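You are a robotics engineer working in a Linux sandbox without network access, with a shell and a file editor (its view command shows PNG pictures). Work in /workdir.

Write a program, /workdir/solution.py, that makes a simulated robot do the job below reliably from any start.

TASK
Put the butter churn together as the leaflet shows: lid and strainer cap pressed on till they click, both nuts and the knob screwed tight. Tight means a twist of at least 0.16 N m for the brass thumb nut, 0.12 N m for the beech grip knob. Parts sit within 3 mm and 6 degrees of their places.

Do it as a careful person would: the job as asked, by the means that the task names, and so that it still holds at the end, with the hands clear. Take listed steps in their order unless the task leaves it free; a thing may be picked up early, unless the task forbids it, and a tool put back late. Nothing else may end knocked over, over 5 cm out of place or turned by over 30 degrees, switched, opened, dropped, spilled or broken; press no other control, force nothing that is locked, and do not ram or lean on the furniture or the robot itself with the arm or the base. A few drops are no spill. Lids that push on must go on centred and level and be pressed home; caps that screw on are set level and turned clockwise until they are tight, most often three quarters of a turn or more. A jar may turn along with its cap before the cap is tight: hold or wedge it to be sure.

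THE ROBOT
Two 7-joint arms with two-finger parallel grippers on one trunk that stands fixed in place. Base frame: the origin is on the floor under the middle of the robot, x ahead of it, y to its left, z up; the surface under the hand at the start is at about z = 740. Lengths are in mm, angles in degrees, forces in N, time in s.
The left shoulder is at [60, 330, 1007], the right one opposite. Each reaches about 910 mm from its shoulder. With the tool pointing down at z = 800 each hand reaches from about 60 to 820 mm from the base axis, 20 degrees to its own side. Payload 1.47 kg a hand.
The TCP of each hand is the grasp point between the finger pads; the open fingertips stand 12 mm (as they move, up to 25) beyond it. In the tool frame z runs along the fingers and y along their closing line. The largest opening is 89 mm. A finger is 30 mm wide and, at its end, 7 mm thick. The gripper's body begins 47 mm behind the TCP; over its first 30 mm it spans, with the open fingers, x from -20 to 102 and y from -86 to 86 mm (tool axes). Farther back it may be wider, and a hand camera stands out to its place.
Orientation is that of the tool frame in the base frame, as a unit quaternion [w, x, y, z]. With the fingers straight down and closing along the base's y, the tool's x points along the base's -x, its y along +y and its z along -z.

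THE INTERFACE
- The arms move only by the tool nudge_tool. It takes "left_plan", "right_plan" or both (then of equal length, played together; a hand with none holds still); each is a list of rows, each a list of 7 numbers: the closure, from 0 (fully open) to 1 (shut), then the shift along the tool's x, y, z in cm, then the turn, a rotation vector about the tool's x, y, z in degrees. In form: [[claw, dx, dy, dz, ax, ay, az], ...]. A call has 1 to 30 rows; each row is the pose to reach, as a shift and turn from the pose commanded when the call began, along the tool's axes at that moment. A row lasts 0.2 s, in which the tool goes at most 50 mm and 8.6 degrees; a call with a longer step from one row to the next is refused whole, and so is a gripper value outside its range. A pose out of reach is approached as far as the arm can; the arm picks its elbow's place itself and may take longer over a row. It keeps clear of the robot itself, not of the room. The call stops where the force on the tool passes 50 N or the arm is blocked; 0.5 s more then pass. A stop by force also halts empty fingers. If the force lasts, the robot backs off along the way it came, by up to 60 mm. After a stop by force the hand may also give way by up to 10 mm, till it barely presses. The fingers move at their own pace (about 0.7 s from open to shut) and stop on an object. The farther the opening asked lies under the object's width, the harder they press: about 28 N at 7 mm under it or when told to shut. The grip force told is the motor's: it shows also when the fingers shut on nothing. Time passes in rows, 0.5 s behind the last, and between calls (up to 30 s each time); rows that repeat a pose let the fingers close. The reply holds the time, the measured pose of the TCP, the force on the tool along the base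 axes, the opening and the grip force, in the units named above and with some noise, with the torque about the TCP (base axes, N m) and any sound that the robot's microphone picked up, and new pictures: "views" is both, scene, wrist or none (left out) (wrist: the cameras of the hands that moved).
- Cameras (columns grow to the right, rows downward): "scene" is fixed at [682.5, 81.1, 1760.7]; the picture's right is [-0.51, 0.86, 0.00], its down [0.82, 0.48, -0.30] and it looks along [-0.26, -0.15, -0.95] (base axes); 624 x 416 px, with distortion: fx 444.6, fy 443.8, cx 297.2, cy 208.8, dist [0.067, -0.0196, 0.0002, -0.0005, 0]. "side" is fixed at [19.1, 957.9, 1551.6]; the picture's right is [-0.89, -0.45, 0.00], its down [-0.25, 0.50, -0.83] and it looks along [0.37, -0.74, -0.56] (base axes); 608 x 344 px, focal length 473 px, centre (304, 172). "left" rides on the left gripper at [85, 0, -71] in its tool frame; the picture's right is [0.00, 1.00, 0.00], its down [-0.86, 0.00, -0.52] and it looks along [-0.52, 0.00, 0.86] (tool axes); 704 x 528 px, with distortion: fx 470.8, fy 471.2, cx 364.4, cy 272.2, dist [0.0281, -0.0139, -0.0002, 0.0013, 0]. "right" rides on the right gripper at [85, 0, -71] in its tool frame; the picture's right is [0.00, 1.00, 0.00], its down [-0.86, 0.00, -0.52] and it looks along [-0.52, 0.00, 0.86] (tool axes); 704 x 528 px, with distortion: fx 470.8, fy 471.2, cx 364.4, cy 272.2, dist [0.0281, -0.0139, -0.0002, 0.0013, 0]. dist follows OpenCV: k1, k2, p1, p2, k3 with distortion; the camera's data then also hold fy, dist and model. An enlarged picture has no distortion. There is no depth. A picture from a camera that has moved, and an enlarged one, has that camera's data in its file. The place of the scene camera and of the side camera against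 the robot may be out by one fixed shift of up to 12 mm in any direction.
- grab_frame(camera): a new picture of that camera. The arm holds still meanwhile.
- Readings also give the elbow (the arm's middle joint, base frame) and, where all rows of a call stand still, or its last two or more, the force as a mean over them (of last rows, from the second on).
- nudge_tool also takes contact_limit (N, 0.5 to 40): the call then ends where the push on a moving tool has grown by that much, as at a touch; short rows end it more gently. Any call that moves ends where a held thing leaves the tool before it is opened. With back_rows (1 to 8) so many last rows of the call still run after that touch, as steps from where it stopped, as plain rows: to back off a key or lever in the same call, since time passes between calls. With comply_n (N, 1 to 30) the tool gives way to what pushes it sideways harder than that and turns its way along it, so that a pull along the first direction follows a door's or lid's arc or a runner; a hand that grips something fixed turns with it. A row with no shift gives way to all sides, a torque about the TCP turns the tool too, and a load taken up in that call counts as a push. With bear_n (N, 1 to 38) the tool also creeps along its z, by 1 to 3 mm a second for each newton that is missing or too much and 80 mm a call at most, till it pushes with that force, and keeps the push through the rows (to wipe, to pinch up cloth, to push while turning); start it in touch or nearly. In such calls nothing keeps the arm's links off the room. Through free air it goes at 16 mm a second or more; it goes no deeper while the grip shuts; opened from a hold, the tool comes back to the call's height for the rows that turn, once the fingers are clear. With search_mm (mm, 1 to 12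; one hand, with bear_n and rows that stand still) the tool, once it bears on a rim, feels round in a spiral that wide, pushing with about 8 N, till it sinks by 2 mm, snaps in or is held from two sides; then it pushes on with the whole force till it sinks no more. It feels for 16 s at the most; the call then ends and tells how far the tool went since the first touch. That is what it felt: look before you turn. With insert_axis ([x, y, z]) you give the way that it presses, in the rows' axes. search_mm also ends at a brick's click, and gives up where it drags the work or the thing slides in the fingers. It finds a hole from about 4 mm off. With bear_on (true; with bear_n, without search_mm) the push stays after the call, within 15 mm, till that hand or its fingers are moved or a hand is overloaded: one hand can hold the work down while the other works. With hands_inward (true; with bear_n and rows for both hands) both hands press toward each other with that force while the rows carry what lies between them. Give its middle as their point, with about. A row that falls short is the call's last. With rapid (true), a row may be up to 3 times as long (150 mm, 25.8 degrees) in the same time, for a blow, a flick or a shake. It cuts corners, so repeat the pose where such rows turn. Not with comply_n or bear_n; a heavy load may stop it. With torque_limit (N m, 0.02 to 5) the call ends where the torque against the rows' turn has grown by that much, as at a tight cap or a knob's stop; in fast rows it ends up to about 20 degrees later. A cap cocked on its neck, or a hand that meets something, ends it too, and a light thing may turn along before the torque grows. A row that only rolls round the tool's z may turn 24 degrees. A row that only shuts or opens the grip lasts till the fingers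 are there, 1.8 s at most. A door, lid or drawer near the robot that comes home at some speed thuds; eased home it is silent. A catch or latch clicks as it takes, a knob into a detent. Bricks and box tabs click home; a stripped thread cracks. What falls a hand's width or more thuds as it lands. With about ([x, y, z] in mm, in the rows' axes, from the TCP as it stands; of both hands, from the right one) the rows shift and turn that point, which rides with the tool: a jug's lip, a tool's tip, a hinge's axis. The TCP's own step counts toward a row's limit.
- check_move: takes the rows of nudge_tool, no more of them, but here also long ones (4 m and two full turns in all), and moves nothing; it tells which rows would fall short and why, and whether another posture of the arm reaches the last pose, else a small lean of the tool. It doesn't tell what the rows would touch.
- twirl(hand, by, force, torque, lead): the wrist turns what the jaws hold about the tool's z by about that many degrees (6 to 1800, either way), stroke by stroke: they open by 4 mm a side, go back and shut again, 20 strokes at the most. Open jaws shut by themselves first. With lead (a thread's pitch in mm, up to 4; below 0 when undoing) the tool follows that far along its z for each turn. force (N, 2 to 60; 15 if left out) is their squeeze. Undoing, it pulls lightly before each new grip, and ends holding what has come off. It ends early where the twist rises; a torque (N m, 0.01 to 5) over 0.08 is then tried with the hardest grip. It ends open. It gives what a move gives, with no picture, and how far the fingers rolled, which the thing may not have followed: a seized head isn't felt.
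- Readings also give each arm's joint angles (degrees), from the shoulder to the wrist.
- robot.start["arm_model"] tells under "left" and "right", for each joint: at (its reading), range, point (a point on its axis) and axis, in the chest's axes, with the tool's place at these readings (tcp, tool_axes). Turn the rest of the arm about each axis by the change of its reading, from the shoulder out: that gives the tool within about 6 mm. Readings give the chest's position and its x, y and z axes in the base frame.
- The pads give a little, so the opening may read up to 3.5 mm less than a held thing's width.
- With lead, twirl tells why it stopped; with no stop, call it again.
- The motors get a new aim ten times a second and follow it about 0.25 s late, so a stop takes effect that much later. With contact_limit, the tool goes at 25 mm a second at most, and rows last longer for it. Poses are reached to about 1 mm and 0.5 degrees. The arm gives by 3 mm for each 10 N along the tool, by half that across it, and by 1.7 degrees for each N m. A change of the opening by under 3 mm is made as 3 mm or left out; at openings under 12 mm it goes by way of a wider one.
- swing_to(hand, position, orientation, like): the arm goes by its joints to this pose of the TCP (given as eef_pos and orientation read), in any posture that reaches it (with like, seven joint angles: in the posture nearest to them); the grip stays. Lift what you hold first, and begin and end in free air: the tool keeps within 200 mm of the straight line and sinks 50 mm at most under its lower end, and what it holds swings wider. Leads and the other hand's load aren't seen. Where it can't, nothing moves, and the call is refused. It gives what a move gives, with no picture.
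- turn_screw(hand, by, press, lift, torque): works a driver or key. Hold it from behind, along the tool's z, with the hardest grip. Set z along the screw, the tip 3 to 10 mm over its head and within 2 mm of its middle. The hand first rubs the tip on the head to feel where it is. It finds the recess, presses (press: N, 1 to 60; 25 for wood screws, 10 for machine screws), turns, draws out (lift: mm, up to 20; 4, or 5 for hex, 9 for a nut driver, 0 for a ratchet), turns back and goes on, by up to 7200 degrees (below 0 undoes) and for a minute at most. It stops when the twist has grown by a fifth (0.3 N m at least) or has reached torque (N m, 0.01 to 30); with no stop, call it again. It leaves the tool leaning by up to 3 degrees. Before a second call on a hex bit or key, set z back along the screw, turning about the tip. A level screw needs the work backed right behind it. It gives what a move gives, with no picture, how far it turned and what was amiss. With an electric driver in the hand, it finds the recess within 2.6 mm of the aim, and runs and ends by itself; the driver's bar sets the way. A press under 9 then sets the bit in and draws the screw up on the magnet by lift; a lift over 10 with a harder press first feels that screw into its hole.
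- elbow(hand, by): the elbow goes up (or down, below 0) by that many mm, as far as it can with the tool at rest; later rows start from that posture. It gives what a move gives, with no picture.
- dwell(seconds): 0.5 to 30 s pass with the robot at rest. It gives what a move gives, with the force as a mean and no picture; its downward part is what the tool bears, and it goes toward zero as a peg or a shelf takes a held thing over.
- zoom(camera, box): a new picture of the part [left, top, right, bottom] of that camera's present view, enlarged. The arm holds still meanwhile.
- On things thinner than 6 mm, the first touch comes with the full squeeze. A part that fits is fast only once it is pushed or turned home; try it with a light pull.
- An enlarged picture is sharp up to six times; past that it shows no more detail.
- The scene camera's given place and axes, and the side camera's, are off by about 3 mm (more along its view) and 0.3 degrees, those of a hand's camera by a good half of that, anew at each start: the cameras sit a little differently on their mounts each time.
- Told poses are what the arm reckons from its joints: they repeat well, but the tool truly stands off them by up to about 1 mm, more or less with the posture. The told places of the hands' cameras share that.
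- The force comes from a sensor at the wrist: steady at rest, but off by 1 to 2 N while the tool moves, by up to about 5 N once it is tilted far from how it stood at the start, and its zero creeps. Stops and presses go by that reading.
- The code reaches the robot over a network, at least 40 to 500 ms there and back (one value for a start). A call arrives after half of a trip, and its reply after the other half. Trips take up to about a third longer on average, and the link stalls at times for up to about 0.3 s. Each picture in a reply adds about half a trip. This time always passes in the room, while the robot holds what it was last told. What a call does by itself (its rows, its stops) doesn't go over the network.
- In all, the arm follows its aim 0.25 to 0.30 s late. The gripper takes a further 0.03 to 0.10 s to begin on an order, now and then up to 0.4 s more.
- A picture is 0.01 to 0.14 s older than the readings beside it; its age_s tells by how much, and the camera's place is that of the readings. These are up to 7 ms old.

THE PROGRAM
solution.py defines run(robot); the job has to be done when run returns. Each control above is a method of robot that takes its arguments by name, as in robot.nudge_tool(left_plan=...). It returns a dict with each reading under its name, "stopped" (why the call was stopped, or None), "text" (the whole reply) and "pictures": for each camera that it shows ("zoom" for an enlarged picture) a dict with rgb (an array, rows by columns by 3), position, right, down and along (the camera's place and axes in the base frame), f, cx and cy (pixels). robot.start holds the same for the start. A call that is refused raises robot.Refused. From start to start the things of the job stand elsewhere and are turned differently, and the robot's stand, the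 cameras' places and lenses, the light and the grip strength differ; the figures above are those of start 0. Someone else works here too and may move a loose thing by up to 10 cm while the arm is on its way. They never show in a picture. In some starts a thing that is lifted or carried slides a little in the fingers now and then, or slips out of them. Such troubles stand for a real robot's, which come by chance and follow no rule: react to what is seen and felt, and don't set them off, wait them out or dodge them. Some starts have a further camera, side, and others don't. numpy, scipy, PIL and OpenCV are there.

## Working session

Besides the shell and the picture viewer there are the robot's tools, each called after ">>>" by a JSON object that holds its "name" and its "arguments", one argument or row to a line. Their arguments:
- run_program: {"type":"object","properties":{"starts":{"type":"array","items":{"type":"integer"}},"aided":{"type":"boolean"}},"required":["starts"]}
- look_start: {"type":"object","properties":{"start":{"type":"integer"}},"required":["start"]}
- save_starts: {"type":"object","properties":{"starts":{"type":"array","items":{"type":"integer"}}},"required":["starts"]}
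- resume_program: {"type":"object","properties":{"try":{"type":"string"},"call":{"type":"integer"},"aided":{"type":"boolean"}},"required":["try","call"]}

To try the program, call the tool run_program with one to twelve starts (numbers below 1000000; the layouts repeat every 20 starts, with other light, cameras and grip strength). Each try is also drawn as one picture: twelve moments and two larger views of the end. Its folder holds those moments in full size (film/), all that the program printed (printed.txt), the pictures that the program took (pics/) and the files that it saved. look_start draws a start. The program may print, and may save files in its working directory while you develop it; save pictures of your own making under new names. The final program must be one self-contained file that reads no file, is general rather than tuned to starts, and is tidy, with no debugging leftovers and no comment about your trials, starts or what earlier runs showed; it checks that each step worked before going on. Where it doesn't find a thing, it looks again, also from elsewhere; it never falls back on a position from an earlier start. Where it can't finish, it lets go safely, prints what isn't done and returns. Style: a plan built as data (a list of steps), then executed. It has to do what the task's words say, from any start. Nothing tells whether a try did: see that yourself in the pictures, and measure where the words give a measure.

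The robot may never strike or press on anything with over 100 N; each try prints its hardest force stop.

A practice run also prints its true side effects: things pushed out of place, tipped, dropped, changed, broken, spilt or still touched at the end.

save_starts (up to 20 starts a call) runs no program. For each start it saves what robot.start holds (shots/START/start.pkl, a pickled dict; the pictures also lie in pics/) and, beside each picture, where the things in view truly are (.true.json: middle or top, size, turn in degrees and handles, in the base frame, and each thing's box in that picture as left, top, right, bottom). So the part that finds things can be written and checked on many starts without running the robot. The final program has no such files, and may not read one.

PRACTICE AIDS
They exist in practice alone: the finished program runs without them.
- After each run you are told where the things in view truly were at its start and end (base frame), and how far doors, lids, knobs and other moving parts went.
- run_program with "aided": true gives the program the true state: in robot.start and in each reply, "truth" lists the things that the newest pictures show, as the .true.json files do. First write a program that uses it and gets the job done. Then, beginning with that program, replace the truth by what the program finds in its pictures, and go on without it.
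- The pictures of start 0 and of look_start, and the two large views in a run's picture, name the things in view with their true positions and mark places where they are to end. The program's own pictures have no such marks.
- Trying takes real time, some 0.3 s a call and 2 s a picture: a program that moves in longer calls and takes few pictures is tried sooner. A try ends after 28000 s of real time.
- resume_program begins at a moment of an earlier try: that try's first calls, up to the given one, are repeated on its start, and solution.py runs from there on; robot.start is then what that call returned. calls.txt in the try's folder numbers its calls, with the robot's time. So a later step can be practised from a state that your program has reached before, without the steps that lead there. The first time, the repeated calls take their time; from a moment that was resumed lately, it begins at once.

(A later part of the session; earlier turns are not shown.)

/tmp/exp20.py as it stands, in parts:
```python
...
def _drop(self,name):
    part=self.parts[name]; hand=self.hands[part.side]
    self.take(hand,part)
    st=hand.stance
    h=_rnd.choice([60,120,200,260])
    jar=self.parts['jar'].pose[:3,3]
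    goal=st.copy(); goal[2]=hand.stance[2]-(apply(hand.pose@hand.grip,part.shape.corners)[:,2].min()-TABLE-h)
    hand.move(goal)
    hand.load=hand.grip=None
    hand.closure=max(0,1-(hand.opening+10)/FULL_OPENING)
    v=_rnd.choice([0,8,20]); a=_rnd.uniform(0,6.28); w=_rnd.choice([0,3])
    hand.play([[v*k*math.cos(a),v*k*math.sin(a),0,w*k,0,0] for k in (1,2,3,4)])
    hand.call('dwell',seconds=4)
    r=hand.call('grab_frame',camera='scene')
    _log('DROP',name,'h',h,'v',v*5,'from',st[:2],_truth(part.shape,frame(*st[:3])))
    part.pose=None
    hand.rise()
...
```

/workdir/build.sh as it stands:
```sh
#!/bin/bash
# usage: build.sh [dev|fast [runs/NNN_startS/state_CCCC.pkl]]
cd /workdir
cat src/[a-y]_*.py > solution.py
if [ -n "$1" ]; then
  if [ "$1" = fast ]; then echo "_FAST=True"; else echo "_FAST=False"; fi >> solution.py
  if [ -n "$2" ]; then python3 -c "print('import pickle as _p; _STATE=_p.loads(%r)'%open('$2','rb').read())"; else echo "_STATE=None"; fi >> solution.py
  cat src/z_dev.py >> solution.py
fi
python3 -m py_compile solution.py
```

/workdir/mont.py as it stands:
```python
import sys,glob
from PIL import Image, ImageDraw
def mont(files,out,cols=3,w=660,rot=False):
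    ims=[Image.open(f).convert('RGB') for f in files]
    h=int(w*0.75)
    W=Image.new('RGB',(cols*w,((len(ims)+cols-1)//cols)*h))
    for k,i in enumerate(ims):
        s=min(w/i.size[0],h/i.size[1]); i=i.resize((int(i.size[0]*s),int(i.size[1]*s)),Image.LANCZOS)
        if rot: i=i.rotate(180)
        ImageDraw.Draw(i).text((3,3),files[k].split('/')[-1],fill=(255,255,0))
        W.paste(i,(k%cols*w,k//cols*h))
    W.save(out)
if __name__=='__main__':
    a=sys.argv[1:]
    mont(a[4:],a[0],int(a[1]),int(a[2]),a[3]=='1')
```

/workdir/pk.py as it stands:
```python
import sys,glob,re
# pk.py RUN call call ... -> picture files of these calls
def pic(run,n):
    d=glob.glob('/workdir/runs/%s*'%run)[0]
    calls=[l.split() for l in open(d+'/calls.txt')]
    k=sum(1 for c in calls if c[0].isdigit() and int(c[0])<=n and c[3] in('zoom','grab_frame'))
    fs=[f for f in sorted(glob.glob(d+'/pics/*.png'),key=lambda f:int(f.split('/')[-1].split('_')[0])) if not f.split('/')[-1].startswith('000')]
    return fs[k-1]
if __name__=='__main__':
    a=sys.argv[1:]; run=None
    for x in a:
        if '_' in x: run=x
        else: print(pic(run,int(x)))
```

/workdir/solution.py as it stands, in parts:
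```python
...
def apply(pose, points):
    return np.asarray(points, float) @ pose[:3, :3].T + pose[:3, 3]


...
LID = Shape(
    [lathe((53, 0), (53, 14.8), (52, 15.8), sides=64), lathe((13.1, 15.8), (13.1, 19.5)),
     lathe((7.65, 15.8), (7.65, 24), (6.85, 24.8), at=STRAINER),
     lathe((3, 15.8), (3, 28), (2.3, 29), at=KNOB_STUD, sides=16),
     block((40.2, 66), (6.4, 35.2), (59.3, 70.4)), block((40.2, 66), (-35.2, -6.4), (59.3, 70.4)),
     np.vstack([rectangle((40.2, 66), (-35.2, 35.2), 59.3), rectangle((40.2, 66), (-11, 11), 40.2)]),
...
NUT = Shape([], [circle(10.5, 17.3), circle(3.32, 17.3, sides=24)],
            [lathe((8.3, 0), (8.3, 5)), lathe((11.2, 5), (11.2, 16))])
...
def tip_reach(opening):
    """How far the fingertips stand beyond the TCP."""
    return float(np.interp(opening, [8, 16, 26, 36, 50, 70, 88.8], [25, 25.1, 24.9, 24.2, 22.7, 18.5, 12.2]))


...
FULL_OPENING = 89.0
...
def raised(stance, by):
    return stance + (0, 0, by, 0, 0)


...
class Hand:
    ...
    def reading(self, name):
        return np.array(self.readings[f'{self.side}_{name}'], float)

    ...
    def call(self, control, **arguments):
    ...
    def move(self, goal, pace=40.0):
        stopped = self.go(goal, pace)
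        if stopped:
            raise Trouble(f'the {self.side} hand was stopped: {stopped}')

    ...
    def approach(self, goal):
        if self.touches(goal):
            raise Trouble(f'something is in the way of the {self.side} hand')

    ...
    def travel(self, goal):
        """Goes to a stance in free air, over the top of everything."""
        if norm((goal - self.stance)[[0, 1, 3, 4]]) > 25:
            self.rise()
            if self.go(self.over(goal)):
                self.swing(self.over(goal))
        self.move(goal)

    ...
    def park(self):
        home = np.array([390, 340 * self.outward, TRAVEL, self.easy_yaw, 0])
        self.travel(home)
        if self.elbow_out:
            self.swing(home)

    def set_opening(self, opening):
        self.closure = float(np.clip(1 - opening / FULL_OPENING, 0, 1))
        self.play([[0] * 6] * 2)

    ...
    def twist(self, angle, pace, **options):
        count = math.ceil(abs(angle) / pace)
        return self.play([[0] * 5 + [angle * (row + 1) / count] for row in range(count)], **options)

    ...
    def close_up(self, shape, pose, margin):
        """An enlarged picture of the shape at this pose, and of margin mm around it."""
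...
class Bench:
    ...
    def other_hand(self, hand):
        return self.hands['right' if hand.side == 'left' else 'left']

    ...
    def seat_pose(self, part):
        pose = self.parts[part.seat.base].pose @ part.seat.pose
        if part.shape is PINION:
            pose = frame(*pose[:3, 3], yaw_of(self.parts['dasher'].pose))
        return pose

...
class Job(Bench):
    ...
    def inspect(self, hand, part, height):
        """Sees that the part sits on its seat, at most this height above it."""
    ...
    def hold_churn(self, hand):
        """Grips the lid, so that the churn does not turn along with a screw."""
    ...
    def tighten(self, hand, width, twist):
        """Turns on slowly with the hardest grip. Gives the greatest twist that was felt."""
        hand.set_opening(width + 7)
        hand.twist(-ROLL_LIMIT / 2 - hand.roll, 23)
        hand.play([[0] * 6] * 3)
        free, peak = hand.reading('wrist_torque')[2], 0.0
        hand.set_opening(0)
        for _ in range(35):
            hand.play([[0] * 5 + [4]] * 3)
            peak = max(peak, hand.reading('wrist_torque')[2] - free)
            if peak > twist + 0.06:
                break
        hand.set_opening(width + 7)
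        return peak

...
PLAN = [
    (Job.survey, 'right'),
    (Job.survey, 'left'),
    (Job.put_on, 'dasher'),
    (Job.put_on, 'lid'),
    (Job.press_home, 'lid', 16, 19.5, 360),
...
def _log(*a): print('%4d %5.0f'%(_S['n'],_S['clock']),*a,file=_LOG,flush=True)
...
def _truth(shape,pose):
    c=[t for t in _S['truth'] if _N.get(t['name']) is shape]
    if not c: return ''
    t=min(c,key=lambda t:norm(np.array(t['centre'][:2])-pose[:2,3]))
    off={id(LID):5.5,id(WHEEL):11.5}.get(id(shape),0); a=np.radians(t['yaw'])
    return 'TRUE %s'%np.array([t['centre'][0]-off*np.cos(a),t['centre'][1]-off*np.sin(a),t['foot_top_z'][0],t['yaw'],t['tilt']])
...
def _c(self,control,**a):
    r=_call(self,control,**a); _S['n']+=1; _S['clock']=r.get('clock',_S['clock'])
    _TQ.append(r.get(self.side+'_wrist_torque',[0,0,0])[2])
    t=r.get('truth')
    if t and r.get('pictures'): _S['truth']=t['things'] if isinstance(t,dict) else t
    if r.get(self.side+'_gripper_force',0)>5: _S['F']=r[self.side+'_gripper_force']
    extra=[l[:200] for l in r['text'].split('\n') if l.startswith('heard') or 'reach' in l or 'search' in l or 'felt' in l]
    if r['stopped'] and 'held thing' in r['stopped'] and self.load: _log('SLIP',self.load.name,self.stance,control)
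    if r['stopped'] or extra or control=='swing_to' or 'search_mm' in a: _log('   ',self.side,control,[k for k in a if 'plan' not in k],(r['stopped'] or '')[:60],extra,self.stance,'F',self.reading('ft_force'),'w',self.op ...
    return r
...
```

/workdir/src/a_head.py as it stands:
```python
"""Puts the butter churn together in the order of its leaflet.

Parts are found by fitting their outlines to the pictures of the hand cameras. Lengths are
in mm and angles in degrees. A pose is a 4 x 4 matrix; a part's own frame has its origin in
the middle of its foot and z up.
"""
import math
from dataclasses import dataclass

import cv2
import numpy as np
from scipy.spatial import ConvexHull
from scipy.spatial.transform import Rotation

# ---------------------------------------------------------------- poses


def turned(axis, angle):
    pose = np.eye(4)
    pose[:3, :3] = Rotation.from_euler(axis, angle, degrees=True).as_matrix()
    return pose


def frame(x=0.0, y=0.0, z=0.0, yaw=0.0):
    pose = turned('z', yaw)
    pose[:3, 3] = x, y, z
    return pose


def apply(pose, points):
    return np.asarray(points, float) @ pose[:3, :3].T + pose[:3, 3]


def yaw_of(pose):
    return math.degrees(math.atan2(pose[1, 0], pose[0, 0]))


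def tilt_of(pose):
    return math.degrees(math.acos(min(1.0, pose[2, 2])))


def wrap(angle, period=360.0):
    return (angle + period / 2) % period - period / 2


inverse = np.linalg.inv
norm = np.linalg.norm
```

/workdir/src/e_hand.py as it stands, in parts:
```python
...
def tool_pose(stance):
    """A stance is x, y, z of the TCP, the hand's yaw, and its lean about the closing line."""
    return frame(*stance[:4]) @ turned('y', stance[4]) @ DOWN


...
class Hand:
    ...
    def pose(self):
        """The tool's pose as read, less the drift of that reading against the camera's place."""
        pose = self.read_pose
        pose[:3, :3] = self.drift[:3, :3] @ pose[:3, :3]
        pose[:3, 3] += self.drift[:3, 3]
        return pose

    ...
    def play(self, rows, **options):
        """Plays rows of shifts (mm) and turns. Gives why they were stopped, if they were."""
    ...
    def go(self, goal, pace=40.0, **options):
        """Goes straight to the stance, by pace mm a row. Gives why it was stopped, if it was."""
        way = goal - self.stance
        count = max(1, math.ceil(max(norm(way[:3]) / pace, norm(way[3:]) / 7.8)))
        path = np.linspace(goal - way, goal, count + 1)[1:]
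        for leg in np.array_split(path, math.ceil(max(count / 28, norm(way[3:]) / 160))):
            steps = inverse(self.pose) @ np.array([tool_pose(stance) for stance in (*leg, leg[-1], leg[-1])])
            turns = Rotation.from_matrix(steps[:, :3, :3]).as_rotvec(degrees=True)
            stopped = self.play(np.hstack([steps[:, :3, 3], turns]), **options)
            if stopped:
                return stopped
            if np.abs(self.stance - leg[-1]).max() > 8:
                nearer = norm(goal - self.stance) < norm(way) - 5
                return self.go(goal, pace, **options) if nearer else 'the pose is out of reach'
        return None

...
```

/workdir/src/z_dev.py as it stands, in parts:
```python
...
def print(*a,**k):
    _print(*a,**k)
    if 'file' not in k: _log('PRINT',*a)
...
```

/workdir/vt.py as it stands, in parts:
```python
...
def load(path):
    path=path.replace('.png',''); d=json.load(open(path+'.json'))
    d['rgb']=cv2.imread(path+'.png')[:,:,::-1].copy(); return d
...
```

>>> {"name": "run_program", "arguments": {
  "starts": [3,4,5,6],
  "aided": true
}}

```text
start 3: the program crashed; ended at 100 s after 58 calls; force stops 0; side effects: none; picture: runs/036_start3/film.png
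truly, at the start (base frame, mm): glass churn jar middle [519.0, 27.0, 811.0], turned -104.0 degrees; beech dasher middle [393.0, 186.0, 828.0], turned -77.0 degrees; brass washer middle [629.0, -327.0, 755.0], turned -78.0 degrees; brass pinion middle [367.0, -34.0, 748.0], turned -110.0 degrees; crank wheel middle [636.0, -176.0, 795.0], turned -94.0 degrees; red bearing bar middle [551.0, -129.0, 749.0], turned 19.0 degrees; red churn lid middle [614.0, 208.0, 786.0], turned -80.0 degrees; brass thumb nut middle [482.0, -278.0, 748.0], turned -101.0 degrees; brass thumb nut middle [531.0, -273.0, 748.0], turned -112.0 degrees; white strainer cap middle [442.0, 301.0, 748.0], turned -60.0 degrees; beech grip knob middle [514.0, 398.0, 768.0], turned -64.0 degrees; dasher block middle [393.0, 186.0, 753.0], turned -97.0 degrees; washer rest middle [629.0, -327.0, 747.0], turned -78.0 degrees
truly, at the end (base frame, mm): glass churn jar middle [519.0, 27.0, 811.0], turned -104.0 degrees; beech dasher middle [393.0, 186.0, 828.0], turned -77.0 degrees; brass washer middle [635.0, -356.0, 746.0], turned -72.0 degrees; brass pinion middle [367.0, -34.0, 748.0], turned -110.0 degrees; crank wheel middle [636.0, -176.0, 795.0], turned -94.0 degrees; red bearing bar middle [551.0, -129.0, 749.0], turned 19.0 degrees; red churn lid middle [614.0, 208.0, 786.0], turned -80.0 degrees; brass thumb nut middle [482.0, -278.0, 748.0], turned -101.0 degrees; brass thumb nut middle [531.0, -273.0, 748.0], turned -112.0 degrees; white strainer cap middle [442.0, 301.0, 748.0], turned -60.0 degrees; beech grip knob middle [514.0, 398.0, 768.0], turned -64.0 degrees; washer rest middle [629.0, -327.0, 747.0], turned -78.0 degrees; leaflet middle [817.0, -32.0, 873.0], turned -96.0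 degrees; dasher block middle [393.0, 186.0, 753.0], turned -97.0 degrees
Trouble nudge_tool was refused: row 1 steps farther than a row can; nothing moved
Traceback (most recent call last):
  File "solution.py", line 1167, in run
    if not job.carry_out(*step):
           ~~~~~~~~~~~~~^^^^^^^
  File "solution.py", line 1302, in _co2
    print('Trouble',t); self.come_clear()
                        ~~~~~~~~~~~~~~~^^
  File "solution.py", line 1127, in come_clear
    hand.back_off(40)
    ~~~~~~~~~~~~~^^^^
  File "solution.py", line 565, in back_off
    self.move(goal, pace=12)
    ~~~~~~~~~^^^^^^^^^^^^^^^
  File "solution.py", line 546, in move
    stopped = self.go(goal, pace)
  File "solution.py", line 1238, in _gg
    try: return _go(self,goal,*a,**k)
                ~~~^^^^^^^^^^^^^^^^^^
  File "solution.py", line 537, in go
    stopped = self.play(np.hstack([steps[:, :3, 3], turns]), **options)
  File "solution.py", line 522, in play
    stopped = self.call('nudge_tool', **{f'{self.side}_plan': plan}, **options)['stopped']
              ~~~~~~~~~^^^^^^^^^^^^^^^^^^^^^^^^^^^^^^^^^^^^^^^^^^^^^^^^^^^^^^^^
  File "solution.py", line 1196, in _c
    r=_call(self,control,**a); _S['n']+=1; _S['clock']=r.get('clock',_S['clock'])
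  File "solution.py", line 513, in call
    raise Trouble(f'{control} was refused: {refusal}') from None
<run_path>.Trouble: nudge_tool was refused: row 1 steps farther than a row can; nothing moved

start 4: the program crashed; ended at 141 s after 88 calls; force stops 0; side effects: none; picture: runs/036_start4/film.png
truly, at the start (base frame, mm): glass churn jar middle [481.0, 15.0, 811.0], turned -92.0 degrees; beech dasher middle [383.0, 223.0, 828.0], turned -80.0 degrees; brass washer middle [607.0, -257.0, 755.0], turned -105.0 degrees; brass pinion middle [456.0, -95.0, 748.0], turned -99.0 degrees; crank wheel middle [565.0, -127.0, 795.0], turned -112.0 degrees; red bearing bar middle [388.0, -164.0, 749.0], turned 15.0 degrees; red churn lid middle [625.0, 304.0, 786.0], turned -90.0 degrees; brass thumb nut middle [465.0, -250.0, 748.0], turned -98.0 degrees; brass thumb nut middle [399.0, -326.0, 748.0], turned -115.0 degrees; white strainer cap middle [505.0, 296.0, 748.0], turned -119.0 degrees; beech grip knob middle [406.0, 329.0, 768.0], turned -86.0 degrees; dasher block middle [383.0, 223.0, 753.0], turned -100.0 degrees; washer rest middle [607.0, -257.0, 747.0], turned -105.0 degrees
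truly, at the end (base frame, mm): 
Trouble nudge_tool was refused: row 1 steps farther than a row can; nothing moved
Traceback (most recent call last):
  File "solution.py", line 1167, in run
    if not job.carry_out(*step):
           ~~~~~~~~~~~~~^^^^^^^
  File "solution.py", line 1302, in _co2
    print('Trouble',t); self.come_clear()
                        ~~~~~~~~~~~~~~~^^
  File "solution.py", line 1127, in come_clear
    hand.back_off(40)
    ~~~~~~~~~~~~~^^^^
  File "solution.py", line 565, in back_off
    self.move(goal, pace=12)
    ~~~~~~~~~^^^^^^^^^^^^^^^
  File "solution.py", line 546, in move
    stopped = self.go(goal, pace)
  File "solution.py", line 1238, in _gg
    try: return _go(self,goal,*a,**k)
                ~~~^^^^^^^^^^^^^^^^^^
  File "solution.py", line 537, in go
    stopped = self.play(np.hstack([steps[:, :3, 3], turns]), **options)
  File "solution.py", line 522, in play
    stopped = self.call('nudge_tool', **{f'{self.side}_plan': plan}, **options)['stopped']
              ~~~~~~~~~^^^^^^^^^^^^^^^^^^^^^^^^^^^^^^^^^^^^^^^^^^^^^^^^^^^^^^^^
  File "solution.py", line 1196, in _c
    r=_call(self,control,**a); _S['n']+=1; _S['clock']=r.get('clock',_S['clock'])
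  File "solution.py", line 513, in call
    raise Trouble(f'{control} was refused: {refusal}') from None
<run_path>.Trouble: nudge_tool was refused: row 1 steps farther than a row can; nothing moved

start 5: the program crashed; ended at 124 s after 73 calls; force stops 0; side effects: none; picture: runs/036_start5/film.png
truly, at the start (base frame, mm): glass churn jar middle [462.0, 33.0, 811.0], turned -92.0 degrees; beech dasher middle [443.0, 157.0, 828.0], turned -76.0 degrees; brass washer middle [616.0, -301.0, 755.0], turned -98.0 degrees; brass pinion middle [393.0, -83.0, 748.0], turned -101.0 degrees; crank wheel middle [628.0, -144.0, 795.0], turned -68.0 degrees; red bearing bar middle [533.0, -142.0, 749.0], turned 15.0 degrees; red churn lid middle [596.0, 242.0, 786.0], turned -98.0 degrees; brass thumb nut middle [449.0, -193.0, 748.0], turned -96.0 degrees; brass thumb nut middle [528.0, -256.0, 748.0], turned -117.0 degrees; white strainer cap middle [429.0, 301.0, 748.0], turned -107.0 degrees; beech grip knob middle [603.0, 363.0, 768.0], turned -81.0 degrees; dasher block middle [443.0, 157.0, 753.0], turned -96.0 degrees
truly, at the end (base frame, mm): glass churn jar middle [462.0, 33.0, 811.0], turned -92.0 degrees; beech dasher middle [443.0, 157.0, 828.0], turned -76.0 degrees; brass washer middle [610.0, -319.0, 747.0], turned 58.0 degrees; brass pinion middle [522.0, -65.0, 748.0], turned -99.0 degrees; crank wheel middle [628.0, -144.0, 795.0], turned -68.0 degrees; red bearing bar middle [533.0, -142.0, 749.0], turned 15.0 degrees; red churn lid middle [596.0, 242.0, 786.0], turned -98.0 degrees; brass thumb nut middle [449.0, -193.0, 748.0], turned -96.0 degrees; brass thumb nut middle [528.0, -256.0, 748.0], turned -117.0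 degrees; white strainer cap middle [429.0, 301.0, 748.0], turned -107.0 degrees; beech grip knob middle [603.0, 363.0, 768.0], turned -81.0 degrees; dasher block middle [443.0, 157.0, 753.0], turned -96.0 degrees; washer rest middle [616.0, -301.0, 747.0], turned -98.0 degrees
Trouble nudge_tool was refused: row 1 steps farther than a row can; nothing moved
Traceback (most recent call last):
  File "solution.py", line 1167, in run
    if not job.carry_out(*step):
           ~~~~~~~~~~~~~^^^^^^^
  File "solution.py", line 1302, in _co2
    print('Trouble',t); self.come_clear()
                        ~~~~~~~~~~~~~~~^^
  File "solution.py", line 1127, in come_clear
    hand.back_off(40)
    ~~~~~~~~~~~~~^^^^
  File "solution.py", line 565, in back_off
    self.move(goal, pace=12)
    ~~~~~~~~~^^^^^^^^^^^^^^^
  File "solution.py", line 546, in move
    stopped = self.go(goal, pace)
  File "solution.py", line 1238, in _gg
    try: return _go(self,goal,*a,**k)
                ~~~^^^^^^^^^^^^^^^^^^
  File "solution.py", line 537, in go
    stopped = self.play(np.hstack([steps[:, :3, 3], turns]), **options)
  File "solution.py", line 522, in play
    stopped = self.call('nudge_tool', **{f'{self.side}_plan': plan}, **options)['stopped']
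              ~~~~~~~~~^^^^^^^^^^^^^^^^^^^^^^^^^^^^^^^^^^^^^^^^^^^^^^^^^^^^^^^^
  File "solution.py", line 1196, in _c
    r=_call(self,control,**a); _S['n']+=1; _S['clock']=r.get('clock',_S['clock'])
  File "solution.py", line 513, in call
    raise Trouble(f'{control} was refused: {refusal}') from None
<run_path>.Trouble: nudge_tool was refused: row 1 steps farther than a row can; nothing moved

start 6: the program crashed; ended at 114 s after 73 calls; force stops 0; side effects: none; picture: runs/036_start6/film.png
truly, at the start (base frame, mm): glass churn jar middle [522.0, -12.0, 811.0], turned -74.0 degrees; beech dasher middle [412.0, 182.0, 828.0], turned -34.0 degrees; brass washer middle [737.0, -295.0, 755.0], turned -80.0 degrees; brass pinion middle [402.0, -29.0, 748.0], turned -63.0 degrees; crank wheel middle [620.0, -201.0, 795.0], turned -75.0 degrees; red bearing bar middle [384.0, -225.0, 749.0], turned 21.0 degrees; red churn lid middle [611.0, 233.0, 786.0], turned -115.0 degrees; brass thumb nut middle [386.0, -156.0, 748.0], turned -62.0 degrees; brass thumb nut middle [543.0, -350.0, 748.0], turned -126.0 degrees; white strainer cap middle [436.0, 360.0, 748.0], turned -103.0 degrees; beech grip knob middle [584.0, 373.0, 768.0], turned -66.0 degrees; dasher block middle [412.0, 182.0, 753.0], turned -54.0 degrees; washer rest middle [737.0, -295.0, 747.0], turned -80.0 degrees
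truly, at the end (base frame, mm): 
Trouble the right hand was stopped: the pose is out of reach
Trouble nudge_tool was refused: row 1 steps farther than a row can; nothing moved
Traceback (most recent call last):
  File "solution.py", line 1167, in run
    if not job.carry_out(*step):
           ~~~~~~~~~~~~~^^^^^^^
  File "solution.py", line 1302, in _co2
    print('Trouble',t); self.come_clear()
                        ~~~~~~~~~~~~~~~^^
  File "solution.py", line 1127, in come_clear
    hand.back_off(40)
    ~~~~~~~~~~~~~^^^^
  File "solution.py", line 565, in back_off
    self.move(goal, pace=12)
    ~~~~~~~~~^^^^^^^^^^^^^^^
  File "solution.py", line 546, in move
    stopped = self.go(goal, pace)
  File "solution.py", line 1238, in _gg
    try: return _go(self,goal,*a,**k)
                ~~~^^^^^^^^^^^^^^^^^^
  File "solution.py", line 537, in go
    stopped = self.play(np.hstack([steps[:, :3, 3], turns]), **options)
  File "solution.py", line 522, in play
    stopped = self.call('nudge_tool', **{f'{self.side}_plan': plan}, **options)['stopped']
              ~~~~~~~~~^^^^^^^^^^^^^^^^^^^^^^^^^^^^^^^^^^^^^^^^^^^^^^^^^^^^^^^^
  File "solution.py", line 1196, in _c
    r=_call(self,control,**a); _S['n']+=1; _S['clock']=r.get('clock',_S['clock'])
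  File "solution.py", line 513, in call
    raise Trouble(f'{control} was refused: {refusal}') from None
<run_path>.Trouble: nudge_tool was refused: row 1 steps farther than a row can; nothing moved
```

```bash
cd /workdir; python3 - <<'E'
import re
s=open('src/e_hand.py').read()
old=s[s.index("        way = goal - self.stance\n        count"):s.index("            if stopped:\n                return stopped\n            if np.abs")]
new='''        way = goal - self.stance
        count = max(1, math.ceil(max(norm(way[:3]) / pace, norm(way[3:]) / 7.8)))
        path = np.linspace(goal - way, goal, count + 1)[1:]
        for leg in np.array_split(path, math.ceil(max(count / 28, norm(way[3:]) / 160))):
            askew = turn_of(inverse(self.pose) @ tool_pose(self.stance))
            if norm(askew) > 3:
                self.play([[0, 0, 0, *askew * share] for share in np.linspace(0, 1, 8)])
            steps = inverse(self.pose) @ np.array([tool_pose(stance) for stance in (*leg, leg[-1], leg[-1])])
            stopped = self.play([[*step[:3, 3], *turn_of(step)] for step in steps], **options)
'''
s=s.replace(old,new); open('src/e_hand.py','w').write(s)
s=open('src/a_head.py').read()
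s=s.replace('''def wrap(''','''def turn_of(pose):
    return Rotation.from_matrix(pose[:3, :3]).as_rotvec(degrees=True)


def wrap(''')
open('src/a_head.py','w').write(s)
E
sed -i 's/0,w\*k,0,0\]/0,0,w*k,0]/; s/    hand.move(goal)$/    hand.go(goal)/' /tmp/exp20.py
./build.sh dev; cat /tmp/exp20.py >> solution.py
```

```text
(no output)
```

>>> {"name": "run_program", "arguments": {
  "starts": [3,4,5,6],
  "aided": true
}}

```text
start 3: the program ran to its end; ended at 458 s after 246 calls; force stops 0; side effects: none; picture: runs/037_start3/film.png
truly, at the start (base frame, mm): glass churn jar middle [519.0, 27.0, 811.0], turned -104.0 degrees; beech dasher middle [393.0, 186.0, 828.0], turned -77.0 degrees; brass washer middle [629.0, -327.0, 755.0], turned -78.0 degrees; brass pinion middle [367.0, -34.0, 748.0], turned -110.0 degrees; crank wheel middle [636.0, -176.0, 795.0], turned -94.0 degrees; red bearing bar middle [551.0, -129.0, 749.0], turned 19.0 degrees; red churn lid middle [614.0, 208.0, 786.0], turned -80.0 degrees; brass thumb nut middle [482.0, -278.0, 748.0], turned -101.0 degrees; brass thumb nut middle [531.0, -273.0, 748.0], turned -112.0 degrees; white strainer cap middle [442.0, 301.0, 748.0], turned -60.0 degrees; beech grip knob middle [514.0, 398.0, 768.0], turned -64.0 degrees; dasher block middle [393.0, 186.0, 753.0], turned -97.0 degrees; washer rest middle [629.0, -327.0, 747.0], turned -78.0 degrees
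truly, at the end (base frame, mm): glass churn jar middle [519.0, 27.0, 811.0], turned -104.0 degrees; beech dasher middle [393.0, 185.0, 828.0], turned -78.0 degrees; brass washer middle [584.0, -302.0, 741.0], turned 135.0 degrees; brass pinion middle [359.0, -81.0, 748.0], turned 93.0 degrees; crank wheel middle [627.0, -148.0, 795.0], turned -110.0 degrees; red bearing bar middle [548.0, -126.0, 749.0], turned 29.0 degrees; red churn lid middle [626.0, 210.0, 786.0], turned -80.0 degrees; brass thumb nut middle [480.0, -278.0, 748.0], turned -123.0 degrees; brass thumb nut middle [529.0, -274.0, 748.0], turned -86.0 degrees; white strainer cap middle [491.0, 370.0, 748.0], turned -30.0 degrees; beech grip knob middle [484.0, 212.0, 753.0], turned -6.0 degrees; dasher block middle [392.0, 185.0, 753.0], turned -97.0 degrees; washer rest middle [629.0, -327.0, 747.0], turned -78.0 degrees
Trouble the crank wheel slipped out of the fingers

start 4: the program ran to its end; ended at 388 s after 243 calls; force stops 0; side effects: ch lid was dropped, not set down; ch wheel was dropped, not set down; ch dasher was dropped, not set down; picture: runs/037_start4/film.png
truly, at the start (base frame, mm): glass churn jar middle [481.0, 15.0, 811.0], turned -92.0 degrees; beech dasher middle [383.0, 223.0, 828.0], turned -80.0 degrees; brass washer middle [607.0, -257.0, 755.0], turned -105.0 degrees; brass pinion middle [456.0, -95.0, 748.0], turned -99.0 degrees; crank wheel middle [565.0, -127.0, 795.0], turned -112.0 degrees; red bearing bar middle [388.0, -164.0, 749.0], turned 15.0 degrees; red churn lid middle [625.0, 304.0, 786.0], turned -90.0 degrees; brass thumb nut middle [465.0, -250.0, 748.0], turned -98.0 degrees; brass thumb nut middle [399.0, -326.0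, 748.0], turned -115.0 degrees; white strainer cap middle [505.0, 296.0, 748.0], turned -119.0 degrees; beech grip knob middle [406.0, 329.0, 768.0], turned -86.0 degrees; dasher block middle [383.0, 223.0, 753.0], turned -100.0 degrees; washer rest middle [607.0, -257.0, 747.0], turned -105.0 degrees
truly, at the end (base frame, mm): glass churn jar middle [481.0, 15.0, 811.0], turned -92.0 degrees; beech dasher middle [376.0, 219.0, 828.0], turned -80.0 degrees; brass washer middle [609.0, -258.0, 755.0], turned -106.0 degrees; brass pinion middle [515.0, -66.0, 748.0], turned -100.0 degrees; crank wheel middle [552.0, -149.0, 795.0], turned -113.0 degrees; red bearing bar middle [389.0, -166.0, 749.0], turned 43.0 degrees; red churn lid middle [634.0, 213.0, 801.0], turned -135.0 degrees; brass thumb nut middle [468.0, -246.0, 748.0], turned -119.0 degrees; brass thumb nut middle [457.0, -267.0, 748.0], turned -104.0 degrees; white strainer cap middle [444.0, 256.0, 748.0], turned 13.0 degrees; beech grip knob middle [407.0, 329.0, 768.0], turned -93.0 degrees; dasher block middle [379.0, 221.0, 753.0], turned -100.0 degrees; washer rest middle [607.0, -257.0, 747.0], turned -105.0 degrees
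Trouble the pinion is not between the fingers

start 5: the program ran to its end; ended at 447 s after 253 calls; force stops 0; side effects: none; picture: runs/037_start5/film.png
truly, at the start (base frame, mm): glass churn jar middle [462.0, 33.0, 811.0], turned -92.0 degrees; beech dasher middle [443.0, 157.0, 828.0], turned -76.0 degrees; brass washer middle [616.0, -301.0, 755.0], turned -98.0 degrees; brass pinion middle [393.0, -83.0, 748.0], turned -101.0 degrees; crank wheel middle [628.0, -144.0, 795.0], turned -68.0 degrees; red bearing bar middle [533.0, -142.0, 749.0], turned 15.0 degrees; red churn lid middle [596.0, 242.0, 786.0], turned -98.0 degrees; brass thumb nut middle [449.0, -193.0, 748.0], turned -96.0 degrees; brass thumb nut middle [528.0, -256.0, 748.0], turned -117.0 degrees; white strainer cap middle [429.0, 301.0, 748.0], turned -107.0 degrees; beech grip knob middle [603.0, 363.0, 768.0], turned -81.0 degrees; dasher block middle [443.0, 157.0, 753.0], turned -96.0 degrees
truly, at the end (base frame, mm): 
Looking for the pinion.
Trouble something is in the way of the right hand

start 6: the program ran to its end; ended at 427 s after 255 calls; force stops 0; side effects: ch bearing was dropped, not set down; ch wheel was dropped, not set down; ch lid was dropped, not set down; ch dasher was dropped, not set down; picture: runs/037_start6/film.png
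truly, at the start (base frame, mm): glass churn jar middle [522.0, -12.0, 811.0], turned -74.0 degrees; beech dasher middle [412.0, 182.0, 828.0], turned -34.0 degrees; brass washer middle [737.0, -295.0, 755.0], turned -80.0 degrees; brass pinion middle [402.0, -29.0, 748.0], turned -63.0 degrees; crank wheel middle [620.0, -201.0, 795.0], turned -75.0 degrees; red bearing bar middle [384.0, -225.0, 749.0], turned 21.0 degrees; red churn lid middle [611.0, 233.0, 786.0], turned -115.0 degrees; brass thumb nut middle [386.0, -156.0, 748.0], turned -62.0 degrees; brass thumb nut middle [543.0, -350.0, 748.0], turned -126.0 degrees; white strainer cap middle [436.0, 360.0, 748.0], turned -103.0 degrees; beech grip knob middle [584.0, 373.0, 768.0], turned -66.0 degrees; dasher block middle [412.0, 182.0, 753.0], turned -54.0 degrees; washer rest middle [737.0, -295.0, 747.0], turned -80.0 degrees
truly, at the end (base frame, mm): 
Looking for the strainer cap.
```

```bash
cd /workdir; for s in 3 4 5 6; do echo == $s; ./lg 037_start$s 170 | grep -E "DROP|PRINT|SLIP"; done; python3 - <<'E'
import pickle,glob
for f in sorted(glob.glob('/workdir/runs/037*/drops_*.pkl')):
    d=pickle.load(open(f,'rb')); seen=set()
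    for k,n,side,t in d:
        if k=='zoom' and t['tilt']>3 and (t['name'],t['centre'][0]) not in seen:
            seen.add((t['name'],t['centre'][0])); print(f[14:24],n,side,{a:b for a,b in t.items() if a not in('box','size')})
E
```

```text
== 3
 51 90 DROP washer h 120 v 100 from [630. -325.2] TRUE [584. -302. 740. 135. 180.]
 67 124 DROP pinion h 60 v 100 from [366.6 -33. ] TRUE [359. -81. 740. 93. 180.]
 83 157 DROP first nut h 260 v 0 from [481.1 -277.2] TRUE [480. -278. 740. -123. 0.]
 98 187 DROP second nut h 200 v 0 from [529.9 -273.1] TRUE [529. -274. 740. -86. 0.]
 114 220 DROP bearing bar h 200 v 40 from [549.2 -123.5] TRUE [548. -126. 740. 29. 0.]
 126 247 SLIP crank wheel [633.7 -192.3 1082.1 -94.4 -0.1] nudge_tool
 126 247 PRINT Trouble the crank wheel slipped out of the fingers
 147 287 DROP strainer cap h 260 v 0 from [442.5 300.3] TRUE [491. 370. 740. -30. 180.]
 162 316 DROP knob h 260 v 0 from [512.9 400.2] TRUE [484. 212. 729. -6. 80.]
 177 347 DROP lid h 60 v 40 from [623.2 161.1] TRUE [625. 215.4 740. -80. 0. ]
 193 379 DROP dasher h 60 v 0 from [391.4 184.7] TRUE [393. 185. 746. -78. 0.]
== 4
 50 75 DROP washer h 60 v 40 from [608.5 -256.1] TRUE [609. -258. 754. -106. 0.]
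 59 92 PRINT Trouble the pinion is not between the fingers
 81 130 DROP first nut h 260 v 0 from [466.4 -249. ] TRUE [466. -249. 740. -121. 0.]
 96 156 DROP second nut h 120 v 100 from [399.8 -326.2] TRUE [457. -267. 740. -104. 0.]
 112 187 DROP bearing bar h 60 v 0 from [388.4 -161.6] TRUE [389. -166. 740. 43. 0.]
 128 216 DROP crank wheel h 200 v 0 from [559.8 -142.6] TRUE [556.5 -138.4 740. -113. 0. ]
 145 246 DROP strainer cap h 60 v 40 from [505.6 296. ] TRUE [444. 256. 740. 13. 180.]
 161 276 DROP knob h 200 v 0 from [408.5 328.8] TRUE [407. 329. 740. -93. 0.]
 177 304 DROP lid h 260 v 0 from [626.8 255.2] TRUE [637.9 216.9 740. -135. 90. ]
 192 328 DROP dasher h 200 v 40 from [385.7 223.4] TRUE [376. 219. 743. -80. 3.]
== 5
 50 82 DROP washer h 120 v 0 from [618.5 -299.3] TRUE [621. -280. 746. 65. 180.]
 56 94 PRINT Looking for the pinion.
 77 144 DROP pinion h 200 v 40 from [445.1 -109.1] TRUE [511. -147. 740. -21. 180.]
 93 176 DROP first nut h 200 v 0 from [448.8 -193.6] TRUE [451. -192. 740. -118. 0.]
 109 206 DROP second nut h 120 v 100 from [530.4 -253.1] TRUE [528. -255. 740. -109. 0.]
 117 222 PRINT Trouble something is in the way of the right hand
 139 261 DROP crank wheel h 200 v 40 from [633.8 -158.1] TRUE [623.7 -133.3 740. -68. 0. ]
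 155 293 DROP strainer cap h 60 v 100 from [430.9 299.6] TRUE [429. 301. 740. -107. 0.]
 171 323 DROP knob h 260 v 100 from [604.7 360.9] TRUE [603. 363. 740. -81. 0.]
 186 351 DROP lid h 120 v 0 from [590.6 194.1] TRUE [596.8 247.4 740. -98. 0. ]
 202 379 DROP dasher h 260 v 100 from [444.9 156.4] TRUE [443. 157. 746. -76. 0.]
== 6
 52 80 DROP washer h 200 v 40 from [738.2 -295.2] TRUE [738. -186. 740. -91. 0.]
 68 111 DROP pinion h 200 v 0 from [394. -25.6] TRUE [432. 9. 736. -39. 90.]
 84 143 DROP first nut h 60 v 40 from [389. -155.] TRUE [386. -156. 740. -62. 0.]
 100 172 DROP second nut h 260 v 100 from [543.9 -348.6] TRUE [543. -350. 740. -126. 0.]
 115 201 DROP bearing bar h 200 v 100 from [385. -224.8] TRUE [384. -225. 740. 21. 0.]
 132 235 DROP crank wheel h 200 v 100 from [623.1 -218.4] TRUE [617. -189.9 740. -75. 0. ]
 139 247 PRINT Looking for the strainer cap.
 158 286 DROP strainer cap h 260 v 0 from [389.1 316. ] TRUE [436. 360. 740. -103. 0.]
 173 313 DROP knob h 260 v 0 from [585.9 370.3] TRUE [584. 373. 740. -66. 0.]
 188 339 DROP lid h 260 v 0 from [590.3 187.1] TRUE [613.3 238. 740. -115. 0. ]
 203 364 DROP dasher h 200 v 0 from [412.7 183.1] TRUE [412. 182. 746. -34. 0.]
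037_start3 205 left {'name': 'white strainer cap', 'centre': [491.0, 370.0, 748.0], 'yaw': -30.0, 'tilt': 180, 'foot_top_z': [740.0, 757.0]}
037_start3 206 left {'name': 'beech grip knob', 'centre': [484.0, 212.0, 753.0], 'yaw': -6.0, 'tilt': 80, 'foot_top_z': [729.0, 777.0]}
037_start3 225 right {'name': 'brass washer', 'centre': [584.0, -302.0, 741.0], 'yaw': 135.0, 'tilt': 180, 'foot_top_z': [740.0, 743.0]}
037_start3 226 right {'name': 'brass pinion', 'centre': [359.0, -81.0, 748.0], 'yaw': 93.0, 'tilt': 180, 'foot_top_z': [740.0, 756.0]}
037_start4 201 left {'name': 'red churn lid', 'centre': [634.0, 213.0, 801.0], 'yaw': -135.0, 'tilt': 90, 'foot_top_z': [740.0, 862.0]}
037_start4 202 left {'name': 'white strainer cap', 'centre': [444.0, 256.0, 748.0], 'yaw': 13.0, 'tilt': 180, 'foot_top_z': [740.0, 757.0]}
037_start5 232 right {'name': 'brass washer', 'centre': [621.0, -280.0, 747.0], 'yaw': 65.0, 'tilt': 180, 'foot_top_z': [746.0, 749.0]}
037_start5 233 right {'name': 'brass pinion', 'centre': [511.0, -147.0, 748.0], 'yaw': -21.0, 'tilt': 180, 'foot_top_z': [740.0, 756.0]}
037_start6 211 left {'name': 'brass pinion', 'centre': [432.0, 9.0, 752.0], 'yaw': -39.0, 'tilt': 90, 'foot_top_z': [736.0, 767.0]}
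037_start6 236 right {'name': 'brass pinion', 'centre': [432.0, 9.0, 752.0], 'yaw': -39.0, 'tilt': 90, 'foot_top_z': [736.0, 767.0]}
```

```bash
cd /workdir; python3 mont.py /tmp/m.png 4 320 0 $(python3 pk.py 037_start3 205 206 225 226 037_start4 201 202 037_start5 232 233 037_start6 211 236 037_start3 227 228)
```

```text
(no output)
```

View /tmp/m.png

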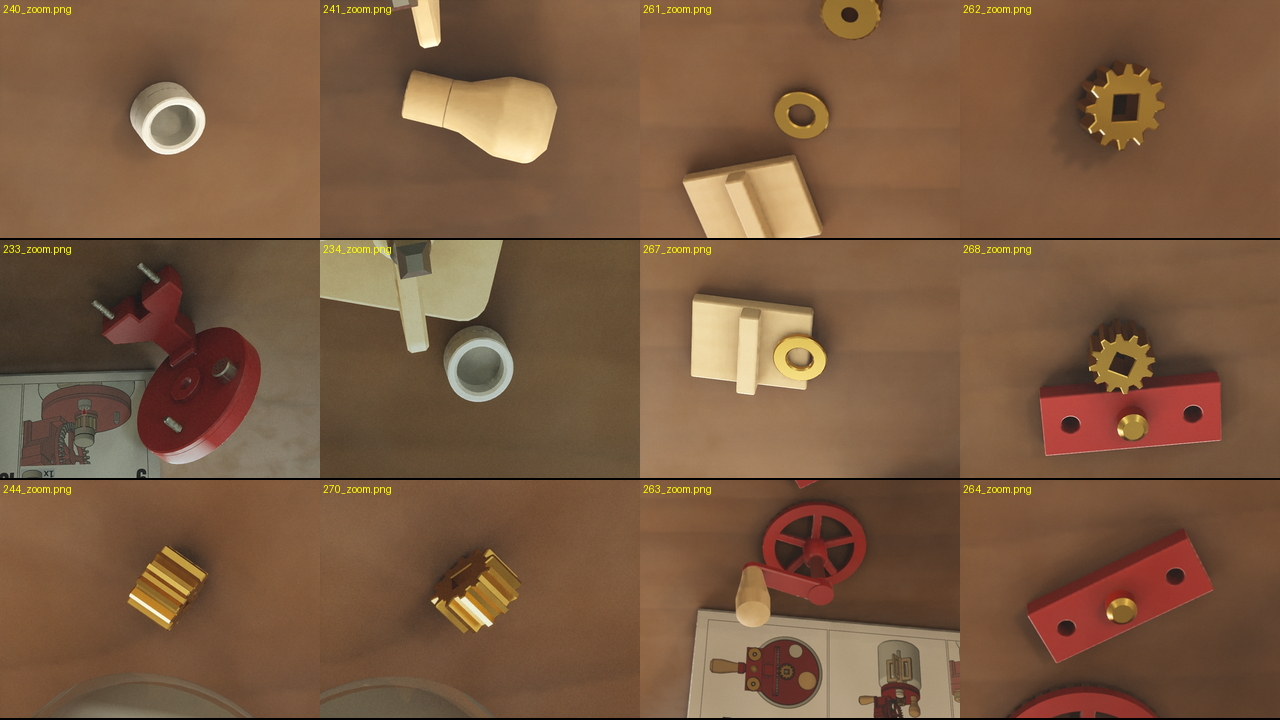

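```bash
cd /workdir; ./lg 035_start108 260 | grep -E "tighten|STEP screw|STEP put_on \(.second"; cat > /tmp/exp21.py <<'E'

def _nutyaw(self,hand,part):
    hand.close_up(part.shape,part.pose,10)
    return _truth(NUT,part.pose)
def _exp(self,name):
    part=self.parts[name]; hand,width=self.hands[part.side],22.6
    holder=self.other_hand(hand); hand.park(); opening=self.hold_churn(holder)
    stance = np.array([*self.seat_pose(part)[:3, 3], part.seat.yaw, 0])
    hand.closure = 1 - (width + 20) / FULL_OPENING
    hand.travel(raised(stance, 87))
    self.inspect(hand, part, 0)
    stance[:3] = apply(self.seat_pose(part), (0, 0, 10.3 + tip_reach(width)))
    hand.closure = 1 - (width + 7) / FULL_OPENING
    hand.move(raised(stance, 30), pace=10)
    hand.approach(stance)
    _log('START',_nutyaw(self,hand,part),_truth(LID,part.pose))
    for pace,opt in ((1.0,{}),(4,{}),(10,{}),(23,{}),(23,{}),('twirl',{}),(25,{'rapid':True}),(50,{'rapid':True})):
        hand.set_opening(width+7); hand.twist(-75-hand.roll,23); hand.play([[0]*6]*3); free=hand.reading('wrist_torque')[2]
        try:
            if pace=='twirl':
                r=hand.call('twirl',hand=hand.side,by=90,force=60,torque=0.3); _log(r['text'][:400].replace('\n',' | '))
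            else:
                hand.set_opening(0)
                hand.twist(min(150,30*pace),pace,**opt)
                r=hand.play([[0]*6]*4)
        except Trouble as t: _log(t)
        tq=hand.reading('wrist_torque')[2]-free; F=hand.reading('gripper_force')
        hand.set_opening(width+7)
        _log('PACE',pace,'tq',round(tq,2),F,_nutyaw(self,hand,part),_truth(LID,part.pose))
PLAN[:]=[(_exp,'first nut')]
E
./build.sh dev runs/035_start108/state_0338.pkl; cat /tmp/exp21.py >> solution.py
```

```text
 240 390 STEP screw_tight ('first nut', 10.3, 0.16)
 324 559 tighten (0.18, 51, 'F', 22.2, '0 -1 -1 -2 15 12 8 5 1 -2 7 14 9 13 12 8 1 2 10 17 12 11 8 -1 0 3 12 17 11 8 5 1 -2 7 15 11 9 7 2 -1')
 338 584 STEP put_on ('second nut',)
 365 625 STEP screw_tight ('second nut', 10.3, 0.16)
 449 790 tighten (0.18, 66, 'F', 21.5, '0 -1 -1 -5 -1 13 17 16 10 7 4 0 4 11 15 11 11 9 5 3 13 16 17 12 10 7 -1 8 13 15 12 11 9 6 3 8 16 13 12 0')
 525 908 STEP screw_tight ('knob', 41, 0.12)
 586 1094 tighten (0.19, -70, 'F', 21.7, '0 -3 -1 -1 1 -2 -1 -2 -2 -1 -1 -1 1 2 -1 -1 -3 1 -1 -1 -1 -3 -2 -1 1 0 -2 -1 0 -1 -2 -2 -2 -6 -2 -2 -2 1 17 -2')
 604 1123 STEP screw_tight ('knob', 41, 0.12)
 627 1166 STEP screw_tight ('knob', 41, 0.12)
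 650 1210 STEP screw_tight ('knob', 41, 0.12)
 673 1253 STEP screw_tight ('knob', 41, 0.12)
 697 1298 tighten (0.2, -68, 'F', 21.5, '-27 -1 -1 0 0 -1 -1 -1 -2 -32 -35 -30 -31 -34 0 0 -2 -1 -34 -36 0 -31 -30 -28 -2 -1 0 0 -1 0 -1 -1 -1 -1 -1 -1 -2 13 19 -1')
```

>>> {"name": "resume_program", "arguments": {
  "try": "035_start108",
  "call": 338,
  "aided": true
}}

```text
start 108: the program ran to its end; ended at 722 s after 85 calls; force stops 0; side effects: ch pinion on the floor; picture: runs/038_start108/film.png
truly, at the start (base frame, mm): glass churn jar middle [477.0, 34.0, 811.0], turned -81.0 degrees; beech dasher middle [430.0, 229.0, 828.0], turned -98.0 degrees; brass washer middle [639.0, -344.0, 755.0], turned -65.0 degrees; brass pinion middle [435.0, -122.0, 748.0], turned -71.0 degrees; crank wheel middle [610.0, -169.0, 795.0], turned -59.0 degrees; red bearing bar middle [514.0, -129.0, 749.0], turned -10.0 degrees; red churn lid middle [596.0, 190.0, 786.0], turned -80.0 degrees; brass thumb nut middle [508.0, -265.0, 748.0], turned -73.0 degrees; brass thumb nut middle [483.0, -354.0, 748.0], turned -121.0 degrees; white strainer cap middle [534.0, 296.0, 748.0], turned -78.0 degrees; beech grip knob middle [585.0, 322.0, 768.0], turned -99.0 degrees; dasher block middle [430.0, 229.0, 753.0], turned -118.0 degrees; washer rest middle [639.0, -344.0, 747.0], turned -65.0 degrees
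truly, at the end (base frame, mm): glass churn jar middle [422.0, -79.0, 797.0], turned -17.0 degrees; beech dasher middle [415.0, -101.0, 797.0], turned -17.0 degrees; brass washer middle [397.0, -163.0, 796.0], turned 167.0 degrees; brass pinion middle [964.0, 2343.0, 12.0], turned -158.0 degrees; crank wheel middle [443.0, -229.0, 771.0], turned -109.0 degrees; red bearing bar middle [428.0, -227.0, 777.0], turned 163.0 degrees; red churn lid middle [396.0, -181.0, 795.0], turned -17.0 degrees; brass thumb nut middle [418.0, -234.0, 755.0], turned -17.0 degrees; brass thumb nut middle [483.0, -354.0, 748.0], turned -121.0 degrees; white strainer cap middle [534.0, 296.0, 748.0], turned -78.0 degrees; beech grip knob middle [585.0, 322.0, 768.0], turned -99.0 degrees; dasher block middle [430.0, 229.0, 753.0], turned -118.0 degrees; washer rest middle [639.0, -344.0, 747.0], turned -65.0 degrees
```

```bash
cd /workdir; ./lg 038_start108 300
```

```text
 343 592 sight lid 0.75 [477.3 33.9 870. -89.7 0.3] TRUE [476. 33.5 870. -90. 0. ]
 346 599 hold_churn (5.6, ([1.2, 1.2, -0.2]), ([15., 4., 1., 130., 61., 51., 63.]))
 349 603 sight lid 0.60 [476.2 33.8 870.4 -89. 0.3] TRUE [475.9 33.5 870. -89. 0. ]
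 350 603 sight first nut 0.83 [452.9 -19.5 951.6 16.2 0.4] TRUE [453. -20. 952. -62. 0.]
 353 608 START TRUE [453. -20. 952. -62. 0.] TRUE [475.9 33.5 870. -89. 0. ]
 361 623 PACE 1.0 tq 0.14 21.9 TRUE [452. -20. 952. -63. 0.] TRUE [476. 33.5 870. -90. 0. ]
 369 637 PACE 4 tq -0.02 22.2 TRUE [452. -20. 952. -64. 0.] TRUE [476. 33.5 870. -90. 0. ]
 377 649 PACE 10 tq 0.07 22.6 TRUE [452. -20. 952. -64. 0.] TRUE [476. 33.5 870. -90. 0. ]
 385 660 PACE 23 tq 0.05 21.6 TRUE [452. -20. 952. -64. 0.] TRUE [476. 33.5 870. -90. 0. ]
 393 670 PACE 23 tq 0.0 22.2 TRUE [452. -20. 952. -64. 0.] TRUE [476. 33.5 870. -90. 0. ]
 397 683 clock: 683.2 | left_eef_pos: [487.7, 76.7, 917.4] | left_orientation: [0.274, 0.654, 0.652, -0.269] | left_ft_force: [1.4, 0.5, -0.1] | left_mean force: [1.38, 0.39, 0.07] | left_wrist_torque: [-0.1, 0.09, -0.08] | left_gripper_width: 5.6 | left_gripper_force: 21.2 | left_joint angles: [15.
 399 684 PACE twirl tq 0.01 0.1 TRUE [452. -20. 952. -65. 0.] TRUE [476. 33.5 870. -90. 0. ]
 407 694 PACE 25 tq 0.1 21.6 TRUE [452. -20. 952. -65. 0.] TRUE [476. 33.5 870. -90. 0. ]
 411 700 was refused: row 1 steps farther than a row can; nothing moved
 413 701 PACE 50 tq 0.02 22.5 TRUE [452. -20. 952. -65. 0.] TRUE [476. 33.5 870. -90. 0. ]
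 414 703 left [] the held thing left the tool; [] [489.1 78.2 949.1 270. -45.4] F [1.3 1.4 1.8] w 0.0 J [15. 1. 0. 128. 58. 54. 68.]
 416 709 left [] ['heard: thud, thud, thud'] [389.3 337.7 1084.1 159.8 -0. ] F [-0.1 0.3 -0.2] w 0.0 J [13. -30. -10. 125. -5. 84. -16.]
 422 722 right swing_to ['hand', 'position', 'orientation', 'like'] [] [390. -340.1 1085.3 -159.9 -0.2] F [-0.2 -0.5 0.3] w 30.1 J [29. -32. -22. 124. -11. 86. -10.]
```

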